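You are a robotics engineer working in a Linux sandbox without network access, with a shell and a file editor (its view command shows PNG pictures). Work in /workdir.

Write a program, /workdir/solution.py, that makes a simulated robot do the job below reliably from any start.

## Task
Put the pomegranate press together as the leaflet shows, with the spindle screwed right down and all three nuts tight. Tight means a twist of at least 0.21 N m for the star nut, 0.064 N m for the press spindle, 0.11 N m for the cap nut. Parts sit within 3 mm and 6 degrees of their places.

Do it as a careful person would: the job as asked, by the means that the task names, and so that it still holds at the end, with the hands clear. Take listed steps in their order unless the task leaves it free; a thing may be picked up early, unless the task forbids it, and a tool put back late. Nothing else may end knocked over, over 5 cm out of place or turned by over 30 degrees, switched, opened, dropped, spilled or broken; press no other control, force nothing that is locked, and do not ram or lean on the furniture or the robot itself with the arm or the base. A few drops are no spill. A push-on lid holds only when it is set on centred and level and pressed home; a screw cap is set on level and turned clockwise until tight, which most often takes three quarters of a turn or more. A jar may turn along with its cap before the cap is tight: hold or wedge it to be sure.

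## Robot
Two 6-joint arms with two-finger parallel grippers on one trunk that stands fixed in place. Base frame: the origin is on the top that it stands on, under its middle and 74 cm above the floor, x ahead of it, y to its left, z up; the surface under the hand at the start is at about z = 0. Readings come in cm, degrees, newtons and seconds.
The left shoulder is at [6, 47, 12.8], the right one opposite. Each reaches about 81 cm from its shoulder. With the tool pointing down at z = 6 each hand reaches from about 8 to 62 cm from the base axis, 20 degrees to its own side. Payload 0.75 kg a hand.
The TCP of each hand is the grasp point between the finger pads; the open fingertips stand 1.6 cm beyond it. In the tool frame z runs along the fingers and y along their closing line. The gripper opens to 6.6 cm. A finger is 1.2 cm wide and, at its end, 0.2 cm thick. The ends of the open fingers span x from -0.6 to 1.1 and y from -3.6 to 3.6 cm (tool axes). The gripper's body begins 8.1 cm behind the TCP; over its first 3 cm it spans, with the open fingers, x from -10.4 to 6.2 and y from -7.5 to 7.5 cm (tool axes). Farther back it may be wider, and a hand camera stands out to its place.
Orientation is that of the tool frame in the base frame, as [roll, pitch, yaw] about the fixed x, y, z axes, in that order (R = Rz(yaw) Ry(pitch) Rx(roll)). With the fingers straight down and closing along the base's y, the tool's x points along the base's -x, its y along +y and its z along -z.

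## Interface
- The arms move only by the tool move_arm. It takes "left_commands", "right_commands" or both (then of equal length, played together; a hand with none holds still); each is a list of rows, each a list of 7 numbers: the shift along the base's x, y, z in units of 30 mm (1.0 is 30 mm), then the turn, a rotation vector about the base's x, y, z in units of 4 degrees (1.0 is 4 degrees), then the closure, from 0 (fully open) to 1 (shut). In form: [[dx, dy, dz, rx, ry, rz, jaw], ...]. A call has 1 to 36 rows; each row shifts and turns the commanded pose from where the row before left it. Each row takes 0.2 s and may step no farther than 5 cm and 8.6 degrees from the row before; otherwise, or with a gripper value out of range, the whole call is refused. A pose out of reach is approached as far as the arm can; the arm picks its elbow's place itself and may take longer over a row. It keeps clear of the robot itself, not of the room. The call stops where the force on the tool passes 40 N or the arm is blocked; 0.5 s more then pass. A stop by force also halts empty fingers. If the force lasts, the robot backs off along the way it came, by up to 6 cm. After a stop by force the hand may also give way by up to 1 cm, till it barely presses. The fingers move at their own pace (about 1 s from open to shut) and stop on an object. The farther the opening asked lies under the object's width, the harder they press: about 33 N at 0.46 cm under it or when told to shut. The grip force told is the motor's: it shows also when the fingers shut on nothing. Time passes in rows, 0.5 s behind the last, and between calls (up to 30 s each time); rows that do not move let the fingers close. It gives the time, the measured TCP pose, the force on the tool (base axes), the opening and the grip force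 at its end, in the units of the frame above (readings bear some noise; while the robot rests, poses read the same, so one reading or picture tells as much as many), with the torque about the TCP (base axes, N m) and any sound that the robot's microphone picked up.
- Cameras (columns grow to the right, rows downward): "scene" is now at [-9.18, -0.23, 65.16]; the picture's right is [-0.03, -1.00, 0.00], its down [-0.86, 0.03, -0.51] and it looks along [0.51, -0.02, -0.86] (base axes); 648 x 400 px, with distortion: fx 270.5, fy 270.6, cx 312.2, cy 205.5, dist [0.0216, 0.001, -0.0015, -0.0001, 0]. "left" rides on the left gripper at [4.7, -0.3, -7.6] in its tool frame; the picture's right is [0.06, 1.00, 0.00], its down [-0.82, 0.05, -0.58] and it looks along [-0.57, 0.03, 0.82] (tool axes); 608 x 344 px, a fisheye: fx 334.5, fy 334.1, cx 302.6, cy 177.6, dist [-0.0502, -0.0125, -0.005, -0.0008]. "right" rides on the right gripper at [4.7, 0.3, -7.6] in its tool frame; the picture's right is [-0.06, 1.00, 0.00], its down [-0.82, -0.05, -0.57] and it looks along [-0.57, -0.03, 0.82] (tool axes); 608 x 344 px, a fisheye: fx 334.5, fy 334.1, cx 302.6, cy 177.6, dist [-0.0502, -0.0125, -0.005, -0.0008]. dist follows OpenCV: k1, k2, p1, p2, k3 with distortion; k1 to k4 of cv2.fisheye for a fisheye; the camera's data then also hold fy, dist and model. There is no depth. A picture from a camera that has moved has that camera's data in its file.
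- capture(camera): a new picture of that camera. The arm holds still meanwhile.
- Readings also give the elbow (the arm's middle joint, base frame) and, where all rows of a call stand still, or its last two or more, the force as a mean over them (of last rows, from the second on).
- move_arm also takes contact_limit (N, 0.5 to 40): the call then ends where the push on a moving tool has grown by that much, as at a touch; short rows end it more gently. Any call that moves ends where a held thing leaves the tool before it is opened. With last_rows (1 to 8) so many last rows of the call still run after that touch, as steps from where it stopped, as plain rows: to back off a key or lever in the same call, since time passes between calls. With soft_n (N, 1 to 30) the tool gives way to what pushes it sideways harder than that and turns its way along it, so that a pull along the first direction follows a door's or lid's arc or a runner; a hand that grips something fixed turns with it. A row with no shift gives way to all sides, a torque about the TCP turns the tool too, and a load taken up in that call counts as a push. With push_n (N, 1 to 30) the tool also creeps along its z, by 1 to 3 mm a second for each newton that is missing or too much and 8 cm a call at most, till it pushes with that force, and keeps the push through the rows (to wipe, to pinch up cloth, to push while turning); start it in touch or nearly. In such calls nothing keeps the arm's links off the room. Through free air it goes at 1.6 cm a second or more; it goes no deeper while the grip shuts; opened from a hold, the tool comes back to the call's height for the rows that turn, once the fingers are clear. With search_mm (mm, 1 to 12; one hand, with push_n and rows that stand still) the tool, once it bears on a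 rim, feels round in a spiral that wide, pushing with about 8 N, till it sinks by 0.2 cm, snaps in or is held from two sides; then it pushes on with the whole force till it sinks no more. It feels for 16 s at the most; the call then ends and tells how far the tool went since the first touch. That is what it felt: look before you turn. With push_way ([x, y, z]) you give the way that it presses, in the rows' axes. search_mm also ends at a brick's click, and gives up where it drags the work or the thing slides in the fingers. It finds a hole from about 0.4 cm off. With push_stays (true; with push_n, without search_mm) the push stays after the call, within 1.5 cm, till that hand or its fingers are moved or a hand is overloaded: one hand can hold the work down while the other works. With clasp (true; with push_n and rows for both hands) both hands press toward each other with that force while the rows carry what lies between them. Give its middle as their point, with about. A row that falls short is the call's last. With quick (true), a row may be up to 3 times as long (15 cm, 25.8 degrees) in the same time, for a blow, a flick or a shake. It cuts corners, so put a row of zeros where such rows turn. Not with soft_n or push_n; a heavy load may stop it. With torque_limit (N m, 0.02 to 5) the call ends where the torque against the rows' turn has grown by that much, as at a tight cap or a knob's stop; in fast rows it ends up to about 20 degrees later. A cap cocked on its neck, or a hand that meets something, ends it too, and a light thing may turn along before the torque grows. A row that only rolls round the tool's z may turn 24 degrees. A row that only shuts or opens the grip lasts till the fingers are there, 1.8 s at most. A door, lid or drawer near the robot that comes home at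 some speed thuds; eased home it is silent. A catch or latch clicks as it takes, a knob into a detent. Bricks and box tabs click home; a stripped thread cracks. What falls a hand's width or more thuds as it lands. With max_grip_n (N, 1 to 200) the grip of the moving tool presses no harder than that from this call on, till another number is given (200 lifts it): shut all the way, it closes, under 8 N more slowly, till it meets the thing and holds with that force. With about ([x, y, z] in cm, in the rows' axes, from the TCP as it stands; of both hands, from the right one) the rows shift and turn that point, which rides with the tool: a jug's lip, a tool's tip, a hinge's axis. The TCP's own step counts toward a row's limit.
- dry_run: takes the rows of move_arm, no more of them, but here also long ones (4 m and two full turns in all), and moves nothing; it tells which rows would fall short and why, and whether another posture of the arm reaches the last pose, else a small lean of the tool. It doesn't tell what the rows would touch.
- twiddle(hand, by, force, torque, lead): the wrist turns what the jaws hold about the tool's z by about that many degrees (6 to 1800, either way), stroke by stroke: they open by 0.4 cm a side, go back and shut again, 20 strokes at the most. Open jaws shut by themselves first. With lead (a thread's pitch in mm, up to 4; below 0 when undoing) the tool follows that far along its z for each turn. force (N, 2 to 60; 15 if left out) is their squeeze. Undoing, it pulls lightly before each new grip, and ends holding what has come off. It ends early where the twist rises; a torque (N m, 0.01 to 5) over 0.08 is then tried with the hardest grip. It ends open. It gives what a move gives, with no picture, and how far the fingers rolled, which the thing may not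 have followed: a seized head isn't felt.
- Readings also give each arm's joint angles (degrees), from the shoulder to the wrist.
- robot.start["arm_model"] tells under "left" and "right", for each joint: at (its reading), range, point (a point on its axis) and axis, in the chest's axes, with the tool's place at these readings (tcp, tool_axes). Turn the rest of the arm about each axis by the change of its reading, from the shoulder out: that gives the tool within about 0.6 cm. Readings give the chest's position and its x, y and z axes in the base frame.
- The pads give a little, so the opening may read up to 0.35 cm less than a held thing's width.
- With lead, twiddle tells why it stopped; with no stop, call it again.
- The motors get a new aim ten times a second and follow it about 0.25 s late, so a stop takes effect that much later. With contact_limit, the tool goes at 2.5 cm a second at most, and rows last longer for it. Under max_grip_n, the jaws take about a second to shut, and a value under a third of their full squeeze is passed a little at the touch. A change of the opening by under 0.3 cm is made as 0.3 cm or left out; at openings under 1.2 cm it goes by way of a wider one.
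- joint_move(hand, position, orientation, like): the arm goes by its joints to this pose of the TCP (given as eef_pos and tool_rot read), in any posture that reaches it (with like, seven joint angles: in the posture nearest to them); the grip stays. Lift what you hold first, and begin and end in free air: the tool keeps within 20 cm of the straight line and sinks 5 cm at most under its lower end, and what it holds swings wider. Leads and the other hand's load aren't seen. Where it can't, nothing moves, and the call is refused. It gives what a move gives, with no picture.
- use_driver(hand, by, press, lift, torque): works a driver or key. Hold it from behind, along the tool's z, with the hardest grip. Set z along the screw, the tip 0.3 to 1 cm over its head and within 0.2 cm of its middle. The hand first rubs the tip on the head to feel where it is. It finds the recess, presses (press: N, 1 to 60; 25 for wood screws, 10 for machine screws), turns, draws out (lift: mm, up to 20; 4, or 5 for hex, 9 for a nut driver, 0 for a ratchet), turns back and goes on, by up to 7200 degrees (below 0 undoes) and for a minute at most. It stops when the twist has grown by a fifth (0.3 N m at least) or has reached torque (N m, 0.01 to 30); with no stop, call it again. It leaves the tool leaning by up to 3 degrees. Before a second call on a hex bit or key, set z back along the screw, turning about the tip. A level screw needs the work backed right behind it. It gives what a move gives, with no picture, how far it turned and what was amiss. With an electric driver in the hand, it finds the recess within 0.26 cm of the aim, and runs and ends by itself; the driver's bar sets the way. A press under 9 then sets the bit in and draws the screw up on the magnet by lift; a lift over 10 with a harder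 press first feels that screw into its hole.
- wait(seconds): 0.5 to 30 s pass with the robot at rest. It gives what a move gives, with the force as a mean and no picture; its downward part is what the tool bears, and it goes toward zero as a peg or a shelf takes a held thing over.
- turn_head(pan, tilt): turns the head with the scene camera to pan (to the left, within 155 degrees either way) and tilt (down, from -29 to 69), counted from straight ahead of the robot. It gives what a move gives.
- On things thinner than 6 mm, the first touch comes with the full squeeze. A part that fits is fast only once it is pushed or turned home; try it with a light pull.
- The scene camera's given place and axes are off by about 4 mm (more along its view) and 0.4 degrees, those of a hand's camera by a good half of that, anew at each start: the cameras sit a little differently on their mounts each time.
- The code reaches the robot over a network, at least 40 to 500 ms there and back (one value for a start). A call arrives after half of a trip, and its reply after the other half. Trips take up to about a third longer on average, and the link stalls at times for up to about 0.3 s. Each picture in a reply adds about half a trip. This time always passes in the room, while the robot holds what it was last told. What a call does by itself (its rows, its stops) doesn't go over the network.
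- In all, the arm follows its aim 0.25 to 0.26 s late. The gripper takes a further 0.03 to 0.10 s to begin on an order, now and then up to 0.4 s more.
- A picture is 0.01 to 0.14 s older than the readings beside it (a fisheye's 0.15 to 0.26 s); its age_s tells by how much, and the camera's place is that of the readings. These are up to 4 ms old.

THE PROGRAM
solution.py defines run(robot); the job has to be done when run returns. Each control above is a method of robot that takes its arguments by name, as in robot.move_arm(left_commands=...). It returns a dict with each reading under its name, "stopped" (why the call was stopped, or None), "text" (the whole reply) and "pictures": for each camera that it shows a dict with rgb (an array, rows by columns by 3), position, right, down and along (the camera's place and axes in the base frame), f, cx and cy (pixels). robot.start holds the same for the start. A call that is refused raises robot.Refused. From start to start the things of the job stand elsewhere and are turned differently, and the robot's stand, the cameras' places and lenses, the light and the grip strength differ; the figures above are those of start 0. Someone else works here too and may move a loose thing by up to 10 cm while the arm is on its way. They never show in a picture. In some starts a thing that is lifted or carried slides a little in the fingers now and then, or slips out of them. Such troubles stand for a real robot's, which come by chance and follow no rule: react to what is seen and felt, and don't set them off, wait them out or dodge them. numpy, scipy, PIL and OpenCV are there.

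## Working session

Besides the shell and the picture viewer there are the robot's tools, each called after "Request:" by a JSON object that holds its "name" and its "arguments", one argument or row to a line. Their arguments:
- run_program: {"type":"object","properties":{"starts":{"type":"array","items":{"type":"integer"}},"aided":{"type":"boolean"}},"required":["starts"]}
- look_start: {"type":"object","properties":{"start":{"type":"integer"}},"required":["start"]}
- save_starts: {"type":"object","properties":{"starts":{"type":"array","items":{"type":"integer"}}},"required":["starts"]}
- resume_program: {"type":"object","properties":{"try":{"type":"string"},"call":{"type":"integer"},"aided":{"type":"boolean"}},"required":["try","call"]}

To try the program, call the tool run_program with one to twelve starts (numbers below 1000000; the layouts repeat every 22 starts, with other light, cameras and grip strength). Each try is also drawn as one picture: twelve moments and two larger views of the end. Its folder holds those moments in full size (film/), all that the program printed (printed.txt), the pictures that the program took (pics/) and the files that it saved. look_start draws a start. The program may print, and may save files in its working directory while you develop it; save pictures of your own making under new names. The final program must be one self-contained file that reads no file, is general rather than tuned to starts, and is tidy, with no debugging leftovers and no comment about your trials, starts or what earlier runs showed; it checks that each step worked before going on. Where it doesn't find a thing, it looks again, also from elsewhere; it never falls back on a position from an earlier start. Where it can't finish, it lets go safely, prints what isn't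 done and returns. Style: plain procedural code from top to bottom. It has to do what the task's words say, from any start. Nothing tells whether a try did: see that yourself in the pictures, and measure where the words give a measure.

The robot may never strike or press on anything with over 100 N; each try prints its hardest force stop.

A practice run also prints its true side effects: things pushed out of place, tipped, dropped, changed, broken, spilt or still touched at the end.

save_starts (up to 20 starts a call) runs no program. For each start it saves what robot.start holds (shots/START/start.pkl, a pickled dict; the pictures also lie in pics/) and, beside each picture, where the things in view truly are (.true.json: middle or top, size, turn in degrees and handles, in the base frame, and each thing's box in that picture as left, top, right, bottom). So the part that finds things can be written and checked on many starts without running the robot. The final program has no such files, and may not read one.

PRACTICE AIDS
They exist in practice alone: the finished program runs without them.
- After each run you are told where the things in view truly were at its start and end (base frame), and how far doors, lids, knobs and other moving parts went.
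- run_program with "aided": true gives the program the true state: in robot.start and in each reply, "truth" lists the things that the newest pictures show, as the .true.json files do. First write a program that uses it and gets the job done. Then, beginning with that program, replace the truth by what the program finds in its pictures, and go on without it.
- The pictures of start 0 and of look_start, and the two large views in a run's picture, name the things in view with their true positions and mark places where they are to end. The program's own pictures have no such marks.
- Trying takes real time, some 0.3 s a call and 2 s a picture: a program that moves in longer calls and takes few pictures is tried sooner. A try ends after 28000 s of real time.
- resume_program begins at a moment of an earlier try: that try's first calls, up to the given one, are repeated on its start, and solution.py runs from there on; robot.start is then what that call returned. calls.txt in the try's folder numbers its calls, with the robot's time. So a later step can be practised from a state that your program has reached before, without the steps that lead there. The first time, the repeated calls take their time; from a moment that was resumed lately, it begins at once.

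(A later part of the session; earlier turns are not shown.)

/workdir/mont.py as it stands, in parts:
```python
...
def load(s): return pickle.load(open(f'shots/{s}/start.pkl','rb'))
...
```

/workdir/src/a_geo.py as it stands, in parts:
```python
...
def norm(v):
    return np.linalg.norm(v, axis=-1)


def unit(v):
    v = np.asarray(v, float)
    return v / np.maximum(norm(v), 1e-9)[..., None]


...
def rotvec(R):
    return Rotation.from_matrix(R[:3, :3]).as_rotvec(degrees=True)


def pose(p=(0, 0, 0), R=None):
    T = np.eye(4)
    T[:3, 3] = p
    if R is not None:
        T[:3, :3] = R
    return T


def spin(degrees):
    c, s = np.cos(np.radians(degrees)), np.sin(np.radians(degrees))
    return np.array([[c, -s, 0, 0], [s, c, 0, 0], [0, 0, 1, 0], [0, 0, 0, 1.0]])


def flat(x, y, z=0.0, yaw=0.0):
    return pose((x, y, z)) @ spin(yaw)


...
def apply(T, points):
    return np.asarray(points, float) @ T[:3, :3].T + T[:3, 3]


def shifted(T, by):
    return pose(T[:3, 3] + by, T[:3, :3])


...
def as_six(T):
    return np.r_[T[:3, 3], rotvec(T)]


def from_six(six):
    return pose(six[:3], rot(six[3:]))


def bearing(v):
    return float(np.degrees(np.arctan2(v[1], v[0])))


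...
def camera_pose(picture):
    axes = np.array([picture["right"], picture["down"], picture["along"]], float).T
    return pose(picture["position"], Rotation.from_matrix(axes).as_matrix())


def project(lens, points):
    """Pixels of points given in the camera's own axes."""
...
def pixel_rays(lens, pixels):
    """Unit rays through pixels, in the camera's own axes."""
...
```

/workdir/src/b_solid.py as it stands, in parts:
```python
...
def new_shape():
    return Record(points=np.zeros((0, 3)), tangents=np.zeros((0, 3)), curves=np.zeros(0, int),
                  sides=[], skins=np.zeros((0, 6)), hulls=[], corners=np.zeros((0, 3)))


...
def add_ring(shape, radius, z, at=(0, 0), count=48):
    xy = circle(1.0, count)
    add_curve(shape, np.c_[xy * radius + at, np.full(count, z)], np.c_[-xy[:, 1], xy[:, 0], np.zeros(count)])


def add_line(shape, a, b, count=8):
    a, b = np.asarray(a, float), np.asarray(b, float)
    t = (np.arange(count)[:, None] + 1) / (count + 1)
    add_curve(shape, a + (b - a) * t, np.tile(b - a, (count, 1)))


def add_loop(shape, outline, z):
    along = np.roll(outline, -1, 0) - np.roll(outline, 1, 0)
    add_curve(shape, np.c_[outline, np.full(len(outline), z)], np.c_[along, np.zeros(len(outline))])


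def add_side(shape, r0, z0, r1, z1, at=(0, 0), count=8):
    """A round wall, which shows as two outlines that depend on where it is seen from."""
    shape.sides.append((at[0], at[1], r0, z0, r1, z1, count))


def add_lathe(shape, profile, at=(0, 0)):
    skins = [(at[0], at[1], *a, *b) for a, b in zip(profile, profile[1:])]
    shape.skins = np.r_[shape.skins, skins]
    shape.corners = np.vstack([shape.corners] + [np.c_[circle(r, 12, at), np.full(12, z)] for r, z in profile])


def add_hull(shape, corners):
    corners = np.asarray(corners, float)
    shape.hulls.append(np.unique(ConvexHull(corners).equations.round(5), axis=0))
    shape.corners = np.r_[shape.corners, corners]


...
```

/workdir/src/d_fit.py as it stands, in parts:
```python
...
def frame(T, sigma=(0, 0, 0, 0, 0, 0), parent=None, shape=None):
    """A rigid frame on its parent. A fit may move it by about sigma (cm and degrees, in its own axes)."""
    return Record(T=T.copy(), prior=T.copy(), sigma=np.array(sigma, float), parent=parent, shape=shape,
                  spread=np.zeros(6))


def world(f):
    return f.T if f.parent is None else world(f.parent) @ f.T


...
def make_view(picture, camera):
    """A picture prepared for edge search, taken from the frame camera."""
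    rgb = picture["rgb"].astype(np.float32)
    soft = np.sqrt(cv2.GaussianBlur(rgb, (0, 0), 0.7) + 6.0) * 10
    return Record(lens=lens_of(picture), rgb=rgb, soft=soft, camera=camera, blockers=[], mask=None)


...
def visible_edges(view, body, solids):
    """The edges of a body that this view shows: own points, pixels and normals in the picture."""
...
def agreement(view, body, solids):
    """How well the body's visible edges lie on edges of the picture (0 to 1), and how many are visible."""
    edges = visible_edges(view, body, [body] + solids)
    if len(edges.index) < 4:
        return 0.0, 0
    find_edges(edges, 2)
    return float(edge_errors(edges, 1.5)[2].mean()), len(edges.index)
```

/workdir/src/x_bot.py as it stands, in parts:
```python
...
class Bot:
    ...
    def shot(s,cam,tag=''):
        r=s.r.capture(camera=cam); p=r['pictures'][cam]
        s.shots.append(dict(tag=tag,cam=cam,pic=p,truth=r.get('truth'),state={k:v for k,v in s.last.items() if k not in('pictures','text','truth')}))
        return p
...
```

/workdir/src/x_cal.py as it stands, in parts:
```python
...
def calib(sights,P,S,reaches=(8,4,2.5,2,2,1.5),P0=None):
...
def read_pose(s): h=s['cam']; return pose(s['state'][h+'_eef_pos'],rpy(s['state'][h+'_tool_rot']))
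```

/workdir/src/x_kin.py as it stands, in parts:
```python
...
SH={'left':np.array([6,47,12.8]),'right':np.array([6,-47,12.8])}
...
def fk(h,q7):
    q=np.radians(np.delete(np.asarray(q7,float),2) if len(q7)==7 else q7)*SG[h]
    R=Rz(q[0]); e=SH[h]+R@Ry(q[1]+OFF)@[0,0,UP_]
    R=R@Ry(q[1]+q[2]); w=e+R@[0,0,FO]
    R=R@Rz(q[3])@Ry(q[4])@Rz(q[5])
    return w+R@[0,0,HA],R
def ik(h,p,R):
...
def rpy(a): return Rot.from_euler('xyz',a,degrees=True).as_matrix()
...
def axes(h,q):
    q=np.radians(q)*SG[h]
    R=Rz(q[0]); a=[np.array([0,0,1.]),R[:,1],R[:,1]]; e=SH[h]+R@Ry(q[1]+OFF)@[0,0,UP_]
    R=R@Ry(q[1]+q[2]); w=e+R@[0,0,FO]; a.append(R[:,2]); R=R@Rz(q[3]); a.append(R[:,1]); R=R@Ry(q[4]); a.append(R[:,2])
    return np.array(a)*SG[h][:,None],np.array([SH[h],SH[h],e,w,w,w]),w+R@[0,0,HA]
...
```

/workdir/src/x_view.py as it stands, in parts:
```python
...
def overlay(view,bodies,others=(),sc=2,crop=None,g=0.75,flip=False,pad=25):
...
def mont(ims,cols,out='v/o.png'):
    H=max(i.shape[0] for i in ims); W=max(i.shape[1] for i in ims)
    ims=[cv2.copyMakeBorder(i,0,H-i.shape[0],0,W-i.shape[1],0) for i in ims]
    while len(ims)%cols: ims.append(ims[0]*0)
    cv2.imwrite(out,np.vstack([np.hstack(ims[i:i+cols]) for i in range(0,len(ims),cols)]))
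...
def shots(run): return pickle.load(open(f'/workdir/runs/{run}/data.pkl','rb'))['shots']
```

View /workdir/v/o.png

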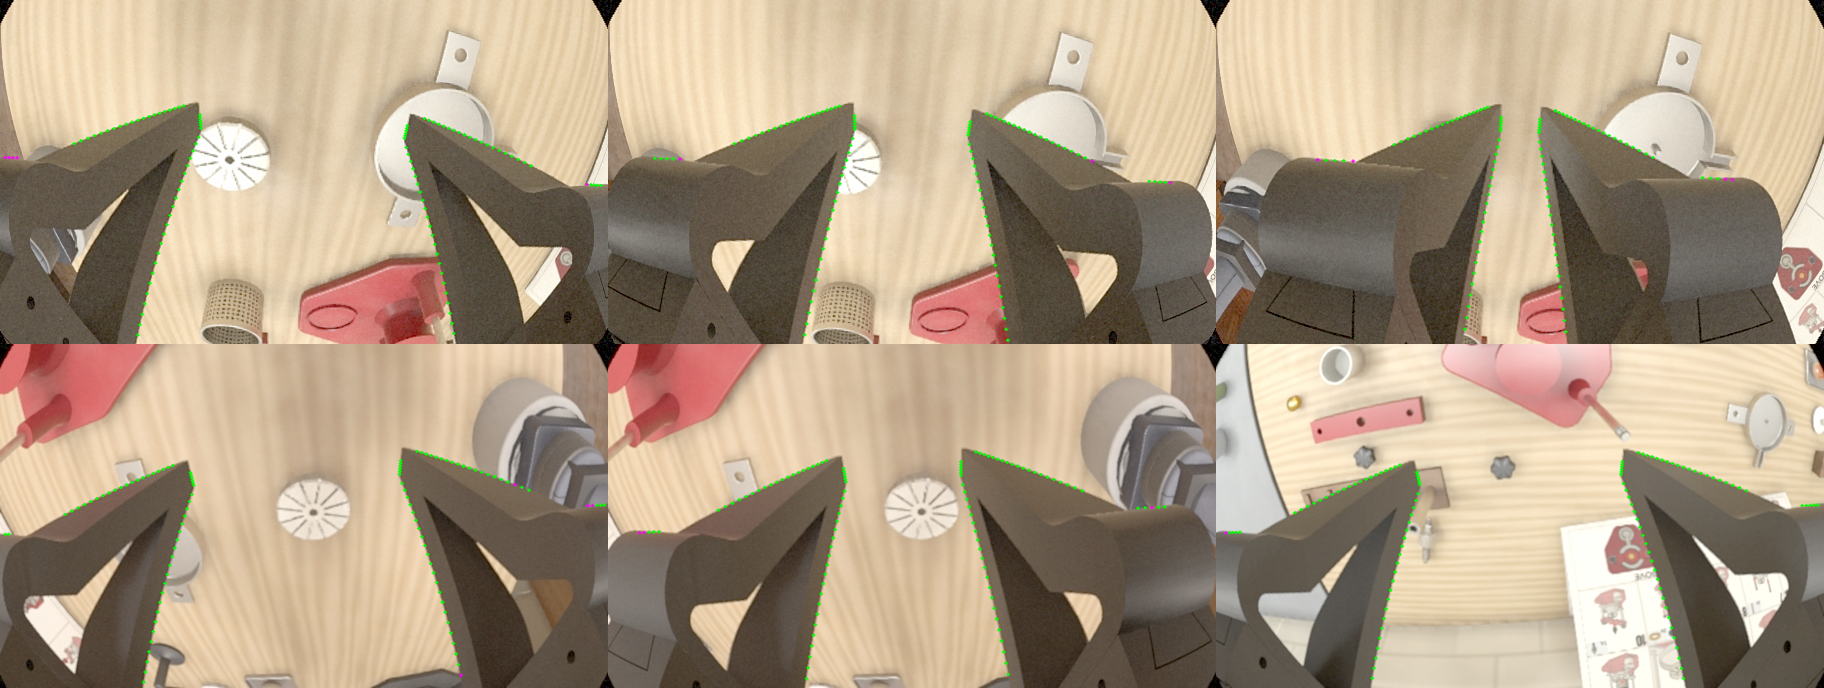

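```bash
cd /workdir; cat >> src/x_cal.py <<'E'
def finger_edges(s):
    sh=new_shape()
    add_line(sh,(1.0,0,1.62),(-.103,-s*.005,1.663),6)
    add_line(sh,(-.103,-s*.005,1.663),(-2.523,s*.664,-5.0),24)
    add_line(sh,(.883,s*.3,1.5),(1.689,s*2.011,-2.5),20)
    add_line(sh,(2.539,s*1.6,-4.294),(2.539,s*2.2,-4.294),4)
    return sh
def finger_mask(lens,M,gap):
    mask=np.zeros(lens.size[::-1],np.uint8)
    out=np.array([(-3.3,.88,-7.2),(-.1,0,1.66),(.9,0,1.7),(.85,.25,1.62),(1.76,2.15,-2.85),(2.54,2.0,-4.29),(2.54,2.6,-4.29),(3.2,3.0,-5.6),(2.0,5.,-8.1),(0,3,-9.5)])
    t=np.linspace(0,1,8,endpoint=False)[:,None,None]
    out=(out+(np.roll(out,-1,0)-out)*t).transpose(1,0,2).reshape(-1,3)
    for s in(-1,1):
        px=project(lens,apply(inv(M),(out+(0,gap/2,0))*(1,s,1)))
        cv2.fillPoly(mask,[np.round(px*8).astype(np.int32)],1,shift=3)
    return cv2.dilate(mask,np.ones((5,5),np.uint8)).astype(np.float32)
def mounts(S):
    out={}
    for h in('left','right'):
        ss=[s for s in S if s['cam']==h and s['state'][h+'_finger_gap']>2.5]
        if not ss: continue
        ss=ss[::max(1,len(ss)//10)]
        cam=frame(inv(read_pose(ss[0]))@camera_pose(ss[0]['pic']),(.2,.2,.3,.2,.2,.2))
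        fit([(make_view(s['pic'],cam),[frame(pose((0,k*s['state'][h+'_finger_gap']/2,0)),shape=finger_edges(k)) for k in(-1,1)],[]) for s in ss],(25,14,8,4,2))
        out[h]=cam.T; print(h,as_six(cam.T),as_six(inv(cam.prior)@cam.T),cam.spread)
    return out
def hand_view(s,M,sigma=(1,1,1,3,3,3),T=None):
    h=s['cam']; hand=frame(read_pose(s) if T is None else T,sigma); v=make_view(s['pic'],frame(M[h],parent=hand))
    v.mask=finger_mask(v.lens,M[h],s['state'][h+'_finger_gap']); v.hand=hand; v.shot=s
    return v
def coarse(view,body,solids,R=30,move=None,step=1):
    "shift search in the picture; moves the hand frame by turning the camera"
    e=visible_edges(view,body,[body]+solids)
    if len(e.index)<10: return 0
    gx=cv2.Sobel(view.soft,-1,1,0)/8; gy=cv2.Sobel(view.soft,-1,0,1)/8
    k=slice(None,None,max(1,len(e.index)//250)); p=np.round(e.pixels[k]).astype(int); n=e.normals[k]
    pad=lambda a: cv2.copyMakeBorder(a*(1-view.mask[...,None]) if view.mask is not None else a,R,R,R,R,0)
    gx=pad(gx); gy=pad(gy); sc=0
    for (x,y),(a,b) in zip(p,n):
        X=gx[y:y+2*R+1,x:x+2*R+1]; Y=gy[y:y+2*R+1,x:x+2*R+1]
        s=np.maximum(norm(X*a+Y*b)-norm(X*b-Y*a),0); sc=sc+s/(s+6)
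    sc=cv2.GaussianBlur(sc,(0,0),1.5); iy,ix=np.unravel_index(sc.argmax(),sc.shape); sh=np.array([ix-R,iy-R])
    c=e.pixels.mean(0); r0,r1=pixel_rays(view.lens,[c,c+sh]); C=world(view.camera)
    d=norm(apply(world(body),e.points)-C[:3,3]).mean(); dv=C[:3,:3]@(r1-r0)*d
    if move is None: view.hand.T=shifted(view.hand.T,-dv)
    else: move.T=shifted(move.T,dv)
    return sc.max()/len(p)
E
cat > t_base.py <<'E'
import sys; sys.path.insert(0,'src')
from x_cal import *
def rounded(corners,r,n=4,m=10):
    out=[]; c=np.array(corners,float)
    for a,b,d,rr in zip(np.roll(c,1,0),c,np.roll(c,-1,0),r):
        u,v=unit(a-b),unit(d-b); half=np.arccos(u@v)/2; mid=b+unit(u+v)*rr/np.sin(half)
        p,q=b+u*rr/np.tan(half)-mid,b+v*rr/np.tan(half)-mid
        out.append([mid+unit(p+(q-p)*t)*rr for t in np.linspace(0,1,n)])
    res=[]
    for a,b in zip(out,out[1:]+out[:1]): res+=a+[a[-1]+(b[0]-a[-1])*t for t in np.linspace(0,1,m+2)[1:-1]]
    return np.array(res)
def base(P):
    g=Record(**P); sh=new_shape()
    o=rounded([(g.w,g.yb),(-g.w,g.yb),(-g.w,g.yc),(-g.wf,g.yf),(g.wf,g.yf),(g.w,g.yc)],[g.rb,g.rb,g.rc,g.rf,g.rf,g.rc])
    add_hull(sh,np.r_[np.c_[o*.985,np.zeros(len(o))],np.c_[o*.985,np.full(len(o),g.zt-.03)]])
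    add_loop(sh,o,g.zt)
    add_lathe(sh,[(g.pf,g.zp),(g.pr,g.pz1),(g.pr,g.pz2),(g.pt,g.zs-.1),(g.pt,g.zs),(0,g.zs)]); add_ring(sh,g.pt,g.zs)
    for s in(-1,1):
        at=(s*g.X,0)
        add_lathe(sh,[(1.3,g.zp),(g.br,g.zp+1),(g.br,g.zb),(g.rr,g.zb),(g.rr,g.top-.3),(.25,g.top),(0,g.top)],at)
        add_ring(sh,g.br,g.zb,at,20); add_side(sh,g.br,g.zp+1.3,g.br,g.zb-.2,at,6); add_side(sh,g.rr,g.zb+.3,g.rr,17.2,at,24)
        add_side(sh,g.rt,17.6,g.rt,18.6,at,4); add_ring(sh,g.rtip,g.top,at,10)
    add_ring(sh,g.ri,g.zr,(0,g.yr)); add_ring(sh,g.ro,g.zr,(0,g.yr))
    add_lathe(sh,[(g.ri,g.zp),(g.ri,g.zr),(g.ro,g.zr),(g.ro,g.zp)],(0,g.yr))
    return sh
P=dict(w=9,yb=5,yc=-4.2,wf=3.8,yf=-12.2,rb=2,rc=2,rf=2,zt=1.0,zp=1.2,pf=3.4,pr=2.5,pz1=2.,pz2=5.,pt=3.,zs=6,X=6.9,br=.95,zb=6,rr=.4,rt=.4,top=19,rtip=.28,ri=2.5,ro=2.75,zr=1.5,yr=-8.5)
if __name__=='__main__':
    S=shots('007_start3'); M=mounts(S)
    b=frame(flat(32.1+3.6,-15,0,-90)); b.make=base; b.shape=base(P)
    V=[hand_view(s,M) for s in S if s['tag']=='post']
    for v in V: coarse(v,b,[],40); fit([(v,[b],[])],(12,8,5,4))
    mont([overlay(v,[b],sc=1) for v in V[:36:3]],3,'v/o1.png')
    good=[v for v in V if agreement(v,b,[])[0]>.12]; print(len(good),len(V))
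    Sg={k:.5 for k in P if k not in('w','pf','pr','pz1','pz2','zp')}; Sg['zs']=.01; Sg['yb']=.5
    calib([(v,[b],[]) for v in good],P,Sg,(6,4,3,2,2,1.5))
    print([round(agreement(v,b,[])[0],2) for v in V])
    mont([overlay(v,[b],sc=2,crop=True) for v in good[:36:6]],3)
    pickle.dump((P,[(v.shot['cam'],v.shot['state'],v.hand.T,v.hand.spread) for v in good]),open('v/base.pkl','wb'))
E
time python3 t_base.py
```

```text
left [  4.74  -0.35  -7.63 -28.3  -26.28  83.74] [-0.06  0.02 -0.1  -0.01  0.12  0.2 ] [0.01 0.   0.   0.03 0.05 0.02]
right [  4.72   0.54  -7.46 -26.89 -28.59  90.16] [ 0.19 -0.04  0.04 -0.07 -0.04  0.02] [0.01 0.   0.   0.03 0.05 0.01]
50 50
n 17824 meanw 0.35 rms 0.27
yb=5.123(0.01), yc=-4.006(0.02), wf=3.561(0.01), yf=-12.083(0.01), rb=1.967(0.03), rc=1.964(0.21), rf=2.185(0.09), zt=1.110(0.01), pt=3.219(0.00), zs=5.999(0.01), X=6.855(0.00), br=0.961(0.00), zb=6.051(0.01), rr=0.377(0.00), rt=0.382(0.00), top=18.944(0.01), rtip=0.330(0.01), ri=2.632(0.00), ro=2.632(0.00), zr=1.437(0.01), yr=-8.512(0.01)
[0.49, 0.52, 0.49, 0.44, 0.52, 0.55, 0.54, 0.48, 0.39, 0.43, 0.55, 0.54, 0.44, 0.53, 0.47, 0.5, 0.26, 0.5, 0.48, 0.53, 0.55, 0.5, 0.44, 0.46, 0.48, 0.46, 0.29, 0.49, 0.29, 0.55, 0.49, 0.53, 0.53, 0.48, 0.47, 0.5, 0.55, 0.5, 0.56, 0.53, 0.54, 0.55, 0.55, 0.5, 0.53, 0.47, 0.54, 0.57, 0.5, 0.53]
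real	0m10.636s
user	0m10.462s
sys	0m0.468s
```

View /workdir/v/o.png

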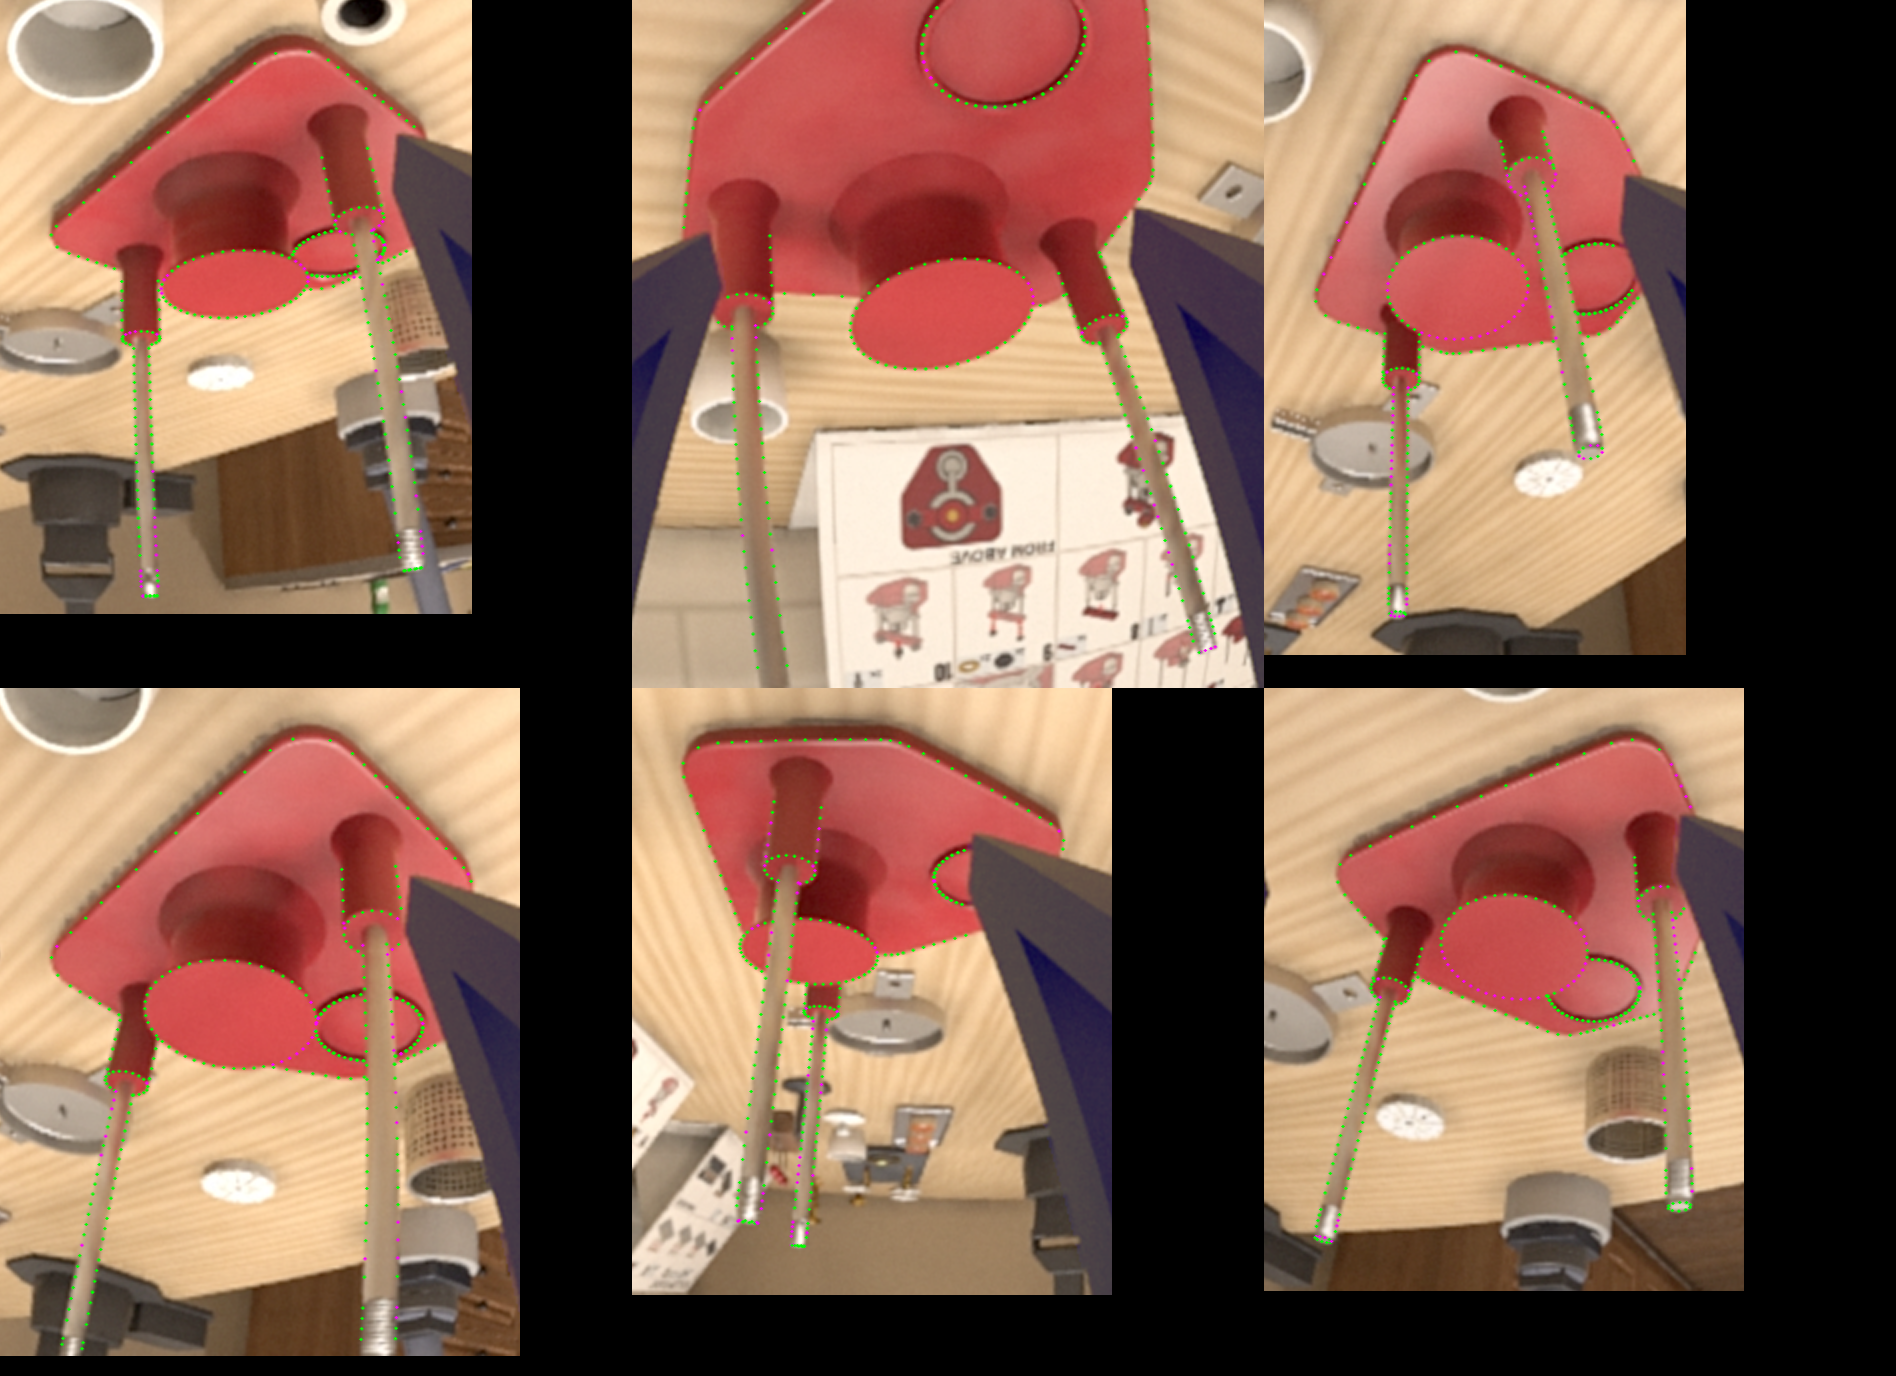

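```bash
cd /workdir; cat > t_err.py <<'E'
import sys; sys.path.insert(0,'src')
from x_cal import *
import x_kin as K
P,D=pickle.load(open('v/base.pkl','rb'))
for h,st,T,sp in D:
    q=np.delete(st[h+'_joint angles'],2); Tr=pose(st[h+'_eef_pos'],rpy(st[h+'_tool_rot']))
    az=bearing(Tr[:3,3]-K.SH[h]); Z=spin(-az)[:3,:3]
    print(h[0],q.round(0),'dp',Z@(T[:3,3]-Tr[:3,3]),'dr',Z@rotvec(T[:3,:3]@Tr[:3,:3].T),'dq',(K.ik(h,T[:3,3],T[:3,:3])-K.ik(h,Tr[:3,3],Tr[:3,:3])).round(1))
E
python3 t_err.py
```

```text
r [  15.   36.   57.   24.  104. -122.] dp [ 0.35 -0.22 -0.16] dr [-1.52  0.56 -4.84] dq [-0.1 -0.5  0.8 -0.4 -1.9  4.5]
r [  32.   42.   36.    8.  114. -122.] dp [0.41 0.05 0.02] dr [-1.23 -1.16 -4.7 ] dq [ 0.1 -0.8  1.2 -0.3 -2.2  4.6]
r [ 44. -20. 109.  -6.  82. -32.] dp [0.14 0.13 0.38] dr [ 0.92 -2.06 -4.5 ] dq [ 0.3 -0.7  0.1 -0.2 -0.9  5.1]
r [ 24.  -5. 109.  16.  70. -80.] dp [ 0.12 -0.26  0.05] dr [ 0.61 -0.48 -4.94] dq [-0.4 -0.8  0.9  0.2 -1.7  4.2]
r [ 74. -19. 129. -28.  58.  53.] dp [0.14 0.67 0.21] dr [ 2.44 -3.15 -3.11] dq [ 1.  -0.8  0.5 -0.1 -1.4  5.4]
r [ 82. -18. 126. -27.  61.  85.] dp [0.22 0.75 0.27] dr [ 2.23 -3.33 -3.36] dq [ 1.3 -0.7  0.3 -0.3 -1.3  5.9]
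r [ 57. -17. 129.  -9.  45.  36.] dp [0.16 0.4  0.32] dr [ 2.06 -2.46 -4.07] dq [ 0.9 -1.   0.8 -0.7 -1.8  6. ]
r [ 49.  -8. 102.   9.  82.  39.] dp [0.28 0.1  0.17] dr [ 0.35 -1.32 -4.96] dq [ 0.3 -0.8  0.7 -0.  -1.9  5. ]
r [ 83.   2.  93. -19.  83. 108.] dp [0.13 0.13 0.56] dr [ 1.42 -3.27 -2.57] dq [-0.2 -1.5  0.6  0.7 -1.8  3. ]
r [ 59.   8.  72.   3. 105.  63.] dp [0.34 0.28 0.12] dr [-0.54 -1.75 -4.86] dq [ 0.5 -0.7  0.6 -0.1 -2.   5.2]
r [ 76. -19. 131. -28.  55.  69.] dp [0.13 0.7  0.2 ] dr [ 2.36 -3.23 -3.04] dq [ 1.2 -0.9  0.7 -0.5 -1.5  5.7]
r [ 23. -27. 139.  26.  45. -68.] dp [-0.11 -0.32  0.22] dr [ 1.5  -0.57 -4.63] dq [-0.4 -1.3  0.9 -0.1 -1.3  4.4]
r [ 22.  12.  77.  11.  93. -99.] dp [ 0.4  -0.25  0.13] dr [-0.53 -0.56 -4.74] dq [-0.1 -0.2 -0.1 -0.3 -1.2  4.5]
r [ 84. -11. 109. -20.  81.  75.] dp [0.3  0.62 0.23] dr [ 0.95 -3.55 -3.57] dq [ 1.1 -0.7  0.3 -0.2 -1.5  5.5]
r [61. -6. 92. -6. 98. 27.] dp [0.33 0.18 0.29] dr [ 0.09 -2.36 -4.42] dq [ 0.2 -0.5 -0.   0.2 -1.3  4.8]
r [ 75.  16.  70. -12.  97. 109.] dp [0.46 0.52 0.39] dr [-0.21 -3.33 -4.02] dq [ 0.8 -0.6  0.2 -0.3 -1.8  5.3]
r [ 70.  16.  74. -10.  99.  80.] dp [ 1.2  -0.15  0.3 ] dr [ 0.78  0.02 -2.5 ] dq [-0.8  2.8 -4.9  1.   2.3  1.3]
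r [  28.   33.   56.   10.  104. -110.] dp [ 0.37 -0.09 -0.03] dr [-1.24 -0.81 -4.81] dq [-0.  -0.6  0.8 -0.2 -1.9  4.6]
r [  22.   16.   84.   19.   81. -121.] dp [ 0.28 -0.24  0.06] dr [-0.25 -0.02 -4.83] dq [-0.2 -0.5  0.5 -0.1 -1.6  4.4]
r [ 51. -14. 120.  -7.  59.  -1.] dp [0.2  0.25 0.22] dr [ 1.58 -2.33 -4.07] dq [ 0.3 -0.9  0.7  0.  -1.8  4.8]
r [ 65. -22. 132. -14.  48.  56.] dp [0.16 0.48 0.4 ] dr [ 2.36 -2.64 -3.76] dq [ 0.9 -1.   0.6 -0.5 -1.5  5.8]
r [70. -7. 95. -7. 88. 68.] dp [0.38 0.34 0.39] dr [ 0.58 -2.51 -4.46] dq [ 0.5 -0.5 -0.1  0.  -1.3  5.2]
r [ 30.  26.  51.   2. 110. -98.] dp [0.42 0.   0.05] dr [-0.74 -1.48 -4.6 ] dq [ 0.1 -0.4  0.4 -0.2 -1.6  4.6]
r [ 62.  24.  56.   1. 111.  81.] dp [0.42 0.37 0.19] dr [-1.18 -2.16 -4.68] dq [ 0.6 -0.7  0.6 -0.3 -2.   5.3]
r [  7. -18. 126.  31.  63. -97.] dp [ 0.02 -0.43 -0.08] dr [ 0.81  0.43 -4.72] dq [-0.6 -0.7  0.9  0.1 -1.5  3.9]
r [ 33.  11.  69.  -2. 104. -76.] dp [ 0.36  0.08 -0.04] dr [-0.49 -1.78 -4.71] dq [ 0.2 -0.5  0.7 -0.2 -1.8  5. ]
r [ 29. -13. 114.  14.  73. -35.] dp [ 1.   -0.86 -0.  ] dr [ 1.81  0.85 -2.81] dq [-2.2  2.4 -2.2  1.6  0.8  0.5]
r [58.  2. 88. -9. 98.  9.] dp [0.28 0.31 0.07] dr [-0.64 -2.96 -4.28] dq [ 0.6 -0.8  0.7 -0.3 -1.9  5.4]
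r [57. 14. 81.  1. 91. 74.] dp [ 0.99 -0.34  0.15] dr [ 1.26  0.63 -2.51] dq [-1.1  2.4 -3.7  1.4  1.9  1.4]
r [ 42. -23. 129.   9.  55.  -4.] dp [-0.01  0.05  0.28] dr [ 1.32 -1.52 -4.69] dq [ 0.4 -1.4  1.  -0.3 -1.7  5.2]
r [  25.   27.   57.   14.   98. -132.] dp [ 0.39 -0.13  0.06] dr [-0.47 -0.46 -4.92] dq [ 0.  -0.4  0.5 -0.3 -1.7  4.6]
r [  30.   34.   55.   13.  101. -127.] dp [ 0.42  0.03 -0.12] dr [-1.16 -0.36 -4.75] dq [ 0.2 -0.2  0.4 -0.3 -1.7  4.7]
r [ 34. -29. 131.  15.  58. -16.] dp [-0.04 -0.04  0.17] dr [ 1.33 -1.05 -4.76] dq [ 0.2 -1.4  1.  -0.3 -1.6  5.1]
r [  20.   27.   58.   15.  102. -118.] dp [ 0.46 -0.17 -0.12] dr [-0.64 -0.26 -4.72] dq [-0.1 -0.1  0.3 -0.2 -1.6  4.3]
r [  37.   20.   61.   -2.   95. -124.] dp [0.4  0.01 0.23] dr [ 0.29 -1.85 -4.59] dq [ 0.1 -0.4  0.3 -0.2 -1.6  4.7]
r [62.  4. 97. -7. 77. 67.] dp [0.32 0.34 0.07] dr [ 0.06 -2.69 -4.24] dq [ 0.7 -0.7  0.9 -0.4 -2.2  5.3]
l [74.  7. 95. -7. 52. 37.] dp [ 0.06 -0.03  0.24] dr [ 0.68 -0.4  -0.23] dq [ 0.3 -0.2 -0.1 -0.9 -0.1  0.3]
l [ 48.  17. 106.  60.  33. -77.] dp [-0.12  0.05 -0.13] dr [ 0.44  0.37 -0.89] dq [-0.2  0.2 -0.3 -1.1  0.7  0.1]
l [ 58.  17.  87.   9.  53. -23.] dp [-0.07  0.16  0.06] dr [ 0.95  0.15 -0.29] dq [ 0.1 -0.1 -0.1 -1.1  0.3  0.2]
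l [ 71.  26.  77. -11.  52.  28.] dp [ 0.1  -0.06  0.02] dr [ 0.83 -0.29 -0.25] dq [ 0.3  0.1  0.  -1.1 -0.3  0.4]
l [ 77.  26.  62. -15.  82.  29.] dp [-0.02 -0.07  0.32] dr [0.69 0.09 0.24] dq [ 0.4  0.2 -0.8 -0.8  0.9  0.4]
l [ 57.  26.  80.  20.  49. -23.] dp [-0.08  0.09 -0.13] dr [ 0.51  0.13 -0.38] dq [ 0.   0.   0.1 -0.4  0.  -0.3]
l [ 76.  26.  69. -16.  72.  26.] dp [-0.06 -0.03  0.33] dr [0.79 0.01 0.23] dq [ 0.4 -0.1 -0.4 -0.9  0.7  0.5]
l [ 51.  48.  34.  21.  90. -40.] dp [-0.03  0.29 -0.08] dr [ 0.64  0.21 -0.11] dq [-0.1  0.3 -0.5 -0.6  0.5 -0.1]
l [ 72.  15. 106. -38.  22.  41.] dp [ 0.   -0.12 -0.05] dr [ 0.62 -0.13 -0.75] dq [ 0.2  0.   0.3 -1.  -0.4  0.2]
l [ 35.  33.  77.  49.  65. -91.] dp [-0.02  0.17 -0.33] dr [ 1.01  0.14 -0.42] dq [ 0.1  0.3 -0.2 -1.  -0.1 -0.1]
l [ 80.  20. 113. -95.  25. 118.] dp [-0.02 -0.49 -0.24] dr [ 1.   -0.86 -0.32] dq [ 1.   0.6  0.5 -3.6  1.5  3.6]
l [ 59.   9. 103.  12.  39. -16.] dp [-0.1   0.07  0.  ] dr [ 0.46 -0.03 -0.4 ] dq [-0.  -0.2  0.2 -0.3 -0.1 -0.3]
l [ 38.  43.  53.  38.  78. -84.] dp [ 0.11  0.27 -0.19] dr [ 0.9   0.06 -0.68] dq [-0.   0.8 -1.4 -0.9  0.8 -0.2]
l [ 68.  13. 102.  -5.  31.  16.] dp [-0.04  0.   -0.09] dr [ 0.71 -0.13 -0.58] dq [ 0.1 -0.   0.3 -0.7 -0.4 -0.1]
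```

```bash
cd /workdir; cat > t_err2.py <<'E'
import sys; sys.path.insert(0,'src')
from x_cal import *
import x_kin as K
from scipy.optimize import least_squares
from t_base import base
P,D=pickle.load(open('v/base.pkl','rb'))
D=[d for i,d in enumerate(D) if i not in(16,26,28) and d[0]=='right']
def grav(h,q):
    a,o,p=K.axes(h,q); e,w=o[2],o[3]; pts=[((o[1]+e)/2,.8),((e+w)/2,.85),(w+(p-w)*.45,.75)]
    first=[0,0,1,1,2,2]
    return np.array([sum(m*a[j]@np.cross((c-o[j])/100,[0,0,-9.8]) for c,m in pts[first[j]:]) for j in range(6)])
Q=[K.ik(h,np.array(st[h+'_eef_pos']),rpy(st[h+'_tool_rot'])) for h,st,T,sp in D]; G=[grav('right',q) for q in Q]
def res(x,use):
    x=x*use; out=[]
    for (h,st,T,sp),q,g in zip(D,Q,G):
        qq=q+x[:6]+x[6:12]*(q-[45,0,90,0,85,0])/100+x[12:18]*g
        Tm=from_six(x[18:24])@pose(*K.fk(h,qq))@from_six(x[24:30])
        e=as_six(inv(Tm)@T); out.append(e*[10,10,10,3,3,3])
    return np.r_[np.concatenate(out),x*.05]
I=np.arange(30)
for name,idx in (('off',list(range(6))+[18,19,23]),('off+gain',list(range(12))+[18,19,23]),('off+grav',list(range(6))+[13,14,16,18,19,23]),('off+gain+grav',list(range(12))+[13,14,16,18,19,23]),('all',list(range(30)))):
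    use=np.isin(I,idx)*1.; r=least_squares(res,np.zeros(30),args=(use,)); E=r.fun[:-30].reshape(-1,6)/[10,10,10,3,3,3]
    print(name,'rms',E.std(0).round(3)); print('   ',(r.x*use).reshape(5,6).round(2).tolist())
S=shots('007_start3'); M=mounts(S); b=frame(flat(32.1+3.6,-15,0,-90),shape=base(P))
T0=None
for s in S:
    if s['tag'] in('s','w','ax0','ax1','ax5'):
        v=hand_view(s,M); Tr=read_pose(s)
        if T0 is None: v.hand.T=v.hand.T@spin(4.7); coarse(v,b,[],30); fit([(v,[b],[])],(12,8,4,2)); T0=inv(Tr)@v.hand.T
        v.hand.T=Tr@T0; fit([(v,[b],[])],(3,2,1.5))
        print(s['tag'],(K.ik('right',v.hand.T[:3,3],v.hand.T[:3,:3])-K.ik('right',Tr[:3,3],Tr[:3,:3])).round(1),v.hand.T[:3,3]-Tr[:3,3],rotvec(v.hand.T[:3,:3]@Tr[:3,:3].T))
E
python3 t_err2.py
```

```text
off rms [0.13 0.1  0.11 0.15 0.22 0.22]
    [[0.27, -0.0, -0.18, -0.21, -1.83, 4.9], [0.0, -0.0, -0.0, 0.0, 0.0, -0.0], [0.0, -0.0, 0.0, -0.0, -0.0, -0.0], [-0.31, -0.31, 0.0, 0.0, 0.0, -0.02], [-0.0, -0.0, 0.0, 0.0, -0.0, 0.0]]
off+gain rms [0.12 0.05 0.1  0.12 0.22 0.21]
    [[0.19, -0.27, -0.07, -0.22, -1.59, 4.87], [0.84, 1.42, 1.09, -0.36, 0.49, 0.12], [0.0, -0.0, -0.0, -0.0, 0.0, 0.0], [-0.23, -0.12, -0.0, 0.0, 0.0, -0.01], [0.0, -0.0, 0.0, 0.0, -0.0, 0.0]]
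off+grav rms [0.12 0.08 0.11 0.18 0.23 0.22]
    [[0.26, -0.1, -2.32, -0.2, -1.8, 4.87], [0.0, -0.0, 0.0, -0.0, 0.0, 0.0], [-0.0, 0.03, 0.61, -0.0, 1.07, -0.0], [-0.32, -0.3, -0.0, 0.0, 0.0, -0.03], [0.0, 0.0, 0.0, 0.0, 0.0, 0.0]]
off+gain+grav rms [0.12 0.05 0.1  0.12 0.21 0.21]
    [[0.19, -0.75, -0.86, -0.22, -1.58, 4.86], [0.78, 0.43, 1.15, -0.39, 0.69, 0.1], [-0.0, 0.11, 0.22, -0.0, 0.22, -0.0], [-0.24, -0.13, -0.0, 0.0, 0.0, -0.01], [0.0, -0.0, 0.0, 0.0, -0.0, 0.0]]
all rms [0.1  0.05 0.07 0.14 0.2  0.22]
    [[0.37, -1.29, 0.8, -0.45, -1.63, 2.5], [0.59, -0.61, 0.67, 0.06, 0.16, 0.08], [-0.0, 0.11, -0.3, -0.76, -0.18, -0.0], [-0.44, -0.26, -0.46, -0.4, 0.81, -0.02], [0.05, 0.03, -0.3, -0.02, -0.19, 2.5]]
left [  4.74  -0.35  -7.63 -28.3  -26.28  83.74] [-0.06  0.02 -0.1  -0.01  0.12  0.2 ] [0.01 0.   0.   0.03 0.05 0.02]
right [  4.72   0.54  -7.46 -26.89 -28.59  90.16] [ 0.19 -0.04  0.04 -0.07 -0.04  0.02] [0.01 0.   0.   0.03 0.05 0.01]
s [ 0.5 -0.8  0.8 -0.3 -2.1  5.3] [-0.    0.38  0.09] [ 1.61 -1.44 -4.75]
w [ 0.5 -0.8  0.8 -0.3 -2.1  5.2] [-0.    0.41  0.09] [ 1.59 -1.48 -4.62]
w [ 0.5 -0.8  0.7 -0.3 -2.1  5.2] [-0.    0.42  0.11] [ 1.58 -1.46 -4.62]
w [ 0.6 -0.8  0.7 -0.3 -2.1  5.3] [-0.    0.42  0.1 ] [ 1.59 -1.48 -4.64]
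ax0 [ 0.5 -0.8  0.8 -0.3 -2.1  5.3] [0.01 0.4  0.12] [ 1.59 -1.47 -4.69]
ax0 [ 0.5 -0.8  0.8 -0.3 -2.1  5.2] [-0.   0.4  0.1] [ 1.59 -1.4  -4.67]
ax0 [ 0.5 -0.7  0.7 -0.3 -2.1  5.4] [0.   0.43 0.09] [ 1.58 -1.44 -4.76]
ax0 [ 0.5 -0.8  0.8 -0.3 -2.2  5.4] [0.01 0.42 0.09] [ 1.61 -1.5  -4.81]
ax0 [ 0.6 -0.7  0.8 -0.3 -2.1  5.4] [-0.    0.42  0.09] [ 1.55 -1.47 -4.74]
ax0 [ 0.6 -0.8  0.8 -0.4 -2.1  5.3] [-0.01  0.41  0.09] [ 1.55 -1.5  -4.7 ]
ax0 [ 0.6 -0.8  0.8 -0.3 -2.1  5.3] [-0.01  0.41  0.1 ] [ 1.54 -1.45 -4.7 ]
ax0 [ 0.5 -0.7  0.8 -0.3 -2.1  5.2] [-0.    0.41  0.08] [ 1.59 -1.39 -4.63]
ax0 [ 0.5 -0.8  0.7 -0.3 -2.   5.2] [-0.01  0.4   0.13] [ 1.57 -1.36 -4.62]
ax0 [ 0.6 -0.8  0.8 -0.4 -2.2  5.2] [-0.01  0.4   0.08] [ 1.58 -1.47 -4.61]
ax0 [ 0.6 -0.8  0.8 -0.3 -2.1  5.4] [-0.03  0.42  0.1 ] [ 1.6  -1.47 -4.71]
ax0 [ 0.6 -0.7  0.8 -0.3 -2.1  5.3] [-0.03  0.44  0.09] [ 1.59 -1.46 -4.64]
ax0 [ 0.5 -0.8  0.8 -0.3 -2.1  5.1] [-0.01  0.4   0.09] [ 1.61 -1.38 -4.58]
ax0 [ 0.6 -0.8  0.7 -0.3 -2.   5.3] [-0.04  0.42  0.12] [ 1.56 -1.45 -4.6 ]
ax0 [ 0.6 -0.8  0.8 -0.4 -2.1  5.4] [-0.03  0.44  0.08] [ 1.57 -1.54 -4.69]
ax0 [ 0.6 -0.7  0.7 -0.4 -2.1  5.4] [-0.02  0.44  0.09] [ 1.57 -1.51 -4.71]
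ax0 [ 0.6 -0.8  0.9 -0.3 -2.2  5.3] [-0.03  0.4   0.08] [ 1.62 -1.5  -4.67]
ax0 [ 0.5 -0.8  0.7 -0.3 -2.1  5.3] [-0.02  0.42  0.1 ] [ 1.62 -1.4  -4.73]
ax0 [ 0.6 -0.8  0.8 -0.3 -2.1  5.4] [-0.02  0.42  0.09] [ 1.56 -1.46 -4.73]
ax0 [ 0.6 -0.7  0.7 -0.3 -2.1  5.4] [-0.03  0.42  0.09] [ 1.59 -1.4  -4.76]
ax1 [ 0.5 -0.8  0.8 -0.3 -2.1  5.4] [-0.02  0.41  0.1 ] [ 1.64 -1.43 -4.75]
ax1 [ 0.5 -0.8  0.8 -0.2 -2.1  5.1] [0.   0.41 0.12] [ 1.7  -1.38 -4.62]
ax1 [ 0.5 -0.8  0.8 -0.3 -2.1  5.3] [-0.01  0.4   0.12] [ 1.67 -1.4  -4.71]
ax1 [ 0.5 -0.9  0.9 -0.3 -2.2  5.3] [-0.02  0.39  0.11] [ 1.73 -1.41 -4.69]
ax1 [ 0.5 -0.8  0.8 -0.3 -2.2  5.4] [-0.03  0.43  0.1 ] [ 1.73 -1.34 -4.77]
ax1 [ 0.6 -0.8  0.8 -0.3 -2.1  5.4] [-0.03  0.42  0.08] [ 1.64 -1.36 -4.72]
ax1 [ 0.6 -0.8  0.8 -0.4 -2.2  5.3] [-0.03  0.42  0.07] [ 1.63 -1.38 -4.67]
ax1 [ 0.6 -0.8  0.8 -0.3 -2.1  5.3] [-0.03  0.42  0.1 ] [ 1.63 -1.37 -4.67]
ax1 [ 0.5 -0.8  0.8 -0.2 -2.1  5.2] [-0.01  0.4   0.1 ] [ 1.68 -1.3  -4.66]
ax1 [ 0.5 -0.8  0.7 -0.3 -2.1  5.2] [0.02 0.4  0.11] [ 1.66 -1.37 -4.68]
ax1 [ 0.5 -0.8  0.8 -0.3 -2.1  5.2] [0.   0.39 0.1 ] [ 1.63 -1.43 -4.62]
ax1 [ 0.6 -0.7  0.7 -0.3 -2.1  5.4] [-0.01  0.42  0.1 ] [ 1.56 -1.46 -4.74]
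ax1 [ 0.6 -0.8  0.8 -0.3 -2.1  5.4] [-0.04  0.41  0.09] [ 1.56 -1.44 -4.76]
ax1 [ 0.6 -0.8  0.7 -0.4 -2.1  5.4] [-0.01  0.42  0.12] [ 1.55 -1.53 -4.74]
ax1 [ 0.6 -0.8  0.8 -0.4 -2.1  5.4] [-0.02  0.39  0.09] [ 1.52 -1.52 -4.76]
ax1 [ 0.6 -0.8  0.8 -0.4 -2.1  5.4] [-0.02  0.41  0.1 ] [ 1.51 -1.51 -4.76]
ax1 [ 0.5 -0.8  0.8 -0.3 -2.1  5.4] [-0.01  0.4   0.09] [ 1.58 -1.5  -4.73]
ax1 [ 0.6 -0.7  0.8 -0.3 -2.1  5.3] [-0.02  0.42  0.07] [ 1.52 -1.43 -4.71]
ax1 [ 0.6 -0.8  0.7 -0.4 -2.1  5.3] [-0.01  0.41  0.1 ] [ 1.56 -1.49 -4.66]
ax1 [ 0.5 -0.7  0.7 -0.2 -2.1  5.2] [0.02 0.42 0.09] [ 1.65 -1.36 -4.65]
ax5 [ 0.5 -0.8  0.7 -0.2 -2.1  5.3] [-0.02  0.43  0.1 ] [ 1.67 -1.38 -4.67]
ax5 [ 0.6 -0.8  0.8 -0.3 -2.1  5.4] [-0.02  0.43  0.1 ] [ 1.62 -1.46 -4.7 ]
ax5 [ 0.5 -0.7  0.7 -0.3 -2.1  5.2] [-0.    0.42  0.1 ] [ 1.64 -1.38 -4.63]
ax5 [ 0.5 -0.8  0.8 -0.3 -2.1  5.2] [-0.01  0.42  0.09] [ 1.63 -1.38 -4.66]
ax5 [ 0.5 -0.8  0.8 -0.3 -2.1  5.1] [-0.01  0.42  0.1 ] [ 1.66 -1.37 -4.56]
ax5 [ 0.6 -0.9  0.9 -0.3 -2.3  5.3] [-0.04  0.39  0.08] [ 1.69 -1.46 -4.65]
ax5 [ 0.6 -0.9  0.9 -0.3 -2.2  5.2] [-0.04  0.4   0.09] [ 1.71 -1.42 -4.61]
ax5 [ 0.6 -0.8  0.8 -0.3 -2.1  5.3] [-0.03  0.39  0.09] [ 1.59 -1.42 -4.65]
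ax5 [ 0.6 -0.8  0.8 -0.3 -2.1  5.2] [-0.03  0.41  0.1 ] [ 1.63 -1.39 -4.62]
ax5 [ 0.6 -0.8  0.8 -0.3 -2.2  5.3] [-0.03  0.41  0.09] [ 1.66 -1.4  -4.72]
ax5 [ 0.5 -0.7  0.8 -0.3 -2.1  5.2] [0.02 0.4  0.09] [ 1.63 -1.35 -4.67]
ax5 [ 0.5 -0.8  0.8 -0.3 -2.2  5.3] [0.02 0.41 0.07] [ 1.64 -1.43 -4.76]
ax5 [ 0.6 -0.8  0.9 -0.4 -2.1  5.3] [-0.04  0.36  0.11] [ 1.57 -1.41 -4.67]
ax5 [ 0.5 -0.8  0.7 -0.3 -2.   5.3] [-0.02  0.4   0.13] [ 1.57 -1.36 -4.72]
ax5 [ 0.6 -0.8  0.8 -0.4 -2.1  5.3] [-0.03  0.39  0.11] [ 1.61 -1.44 -4.62]
ax5 [ 0.6 -0.8  0.8 -0.3 -2.1  5.2] [-0.03  0.39  0.12] [ 1.62 -1.42 -4.6 ]
ax5 [ 0.5 -0.8  0.8 -0.3 -2.1  5.1] [0.   0.39 0.12] [ 1.68 -1.4  -4.59]
ax5 [ 0.6 -0.8  0.8 -0.3 -2.1  5.2] [-0.02  0.4   0.1 ] [ 1.6  -1.41 -4.61]
ax5 [ 0.5 -0.8  0.8 -0.3 -2.2  5.1] [0.   0.39 0.09] [ 1.68 -1.39 -4.56]
ax5 [ 0.5 -0.8  0.8 -0.3 -2.1  5.2] [-0.01  0.4   0.1 ] [ 1.6  -1.39 -4.61]
```

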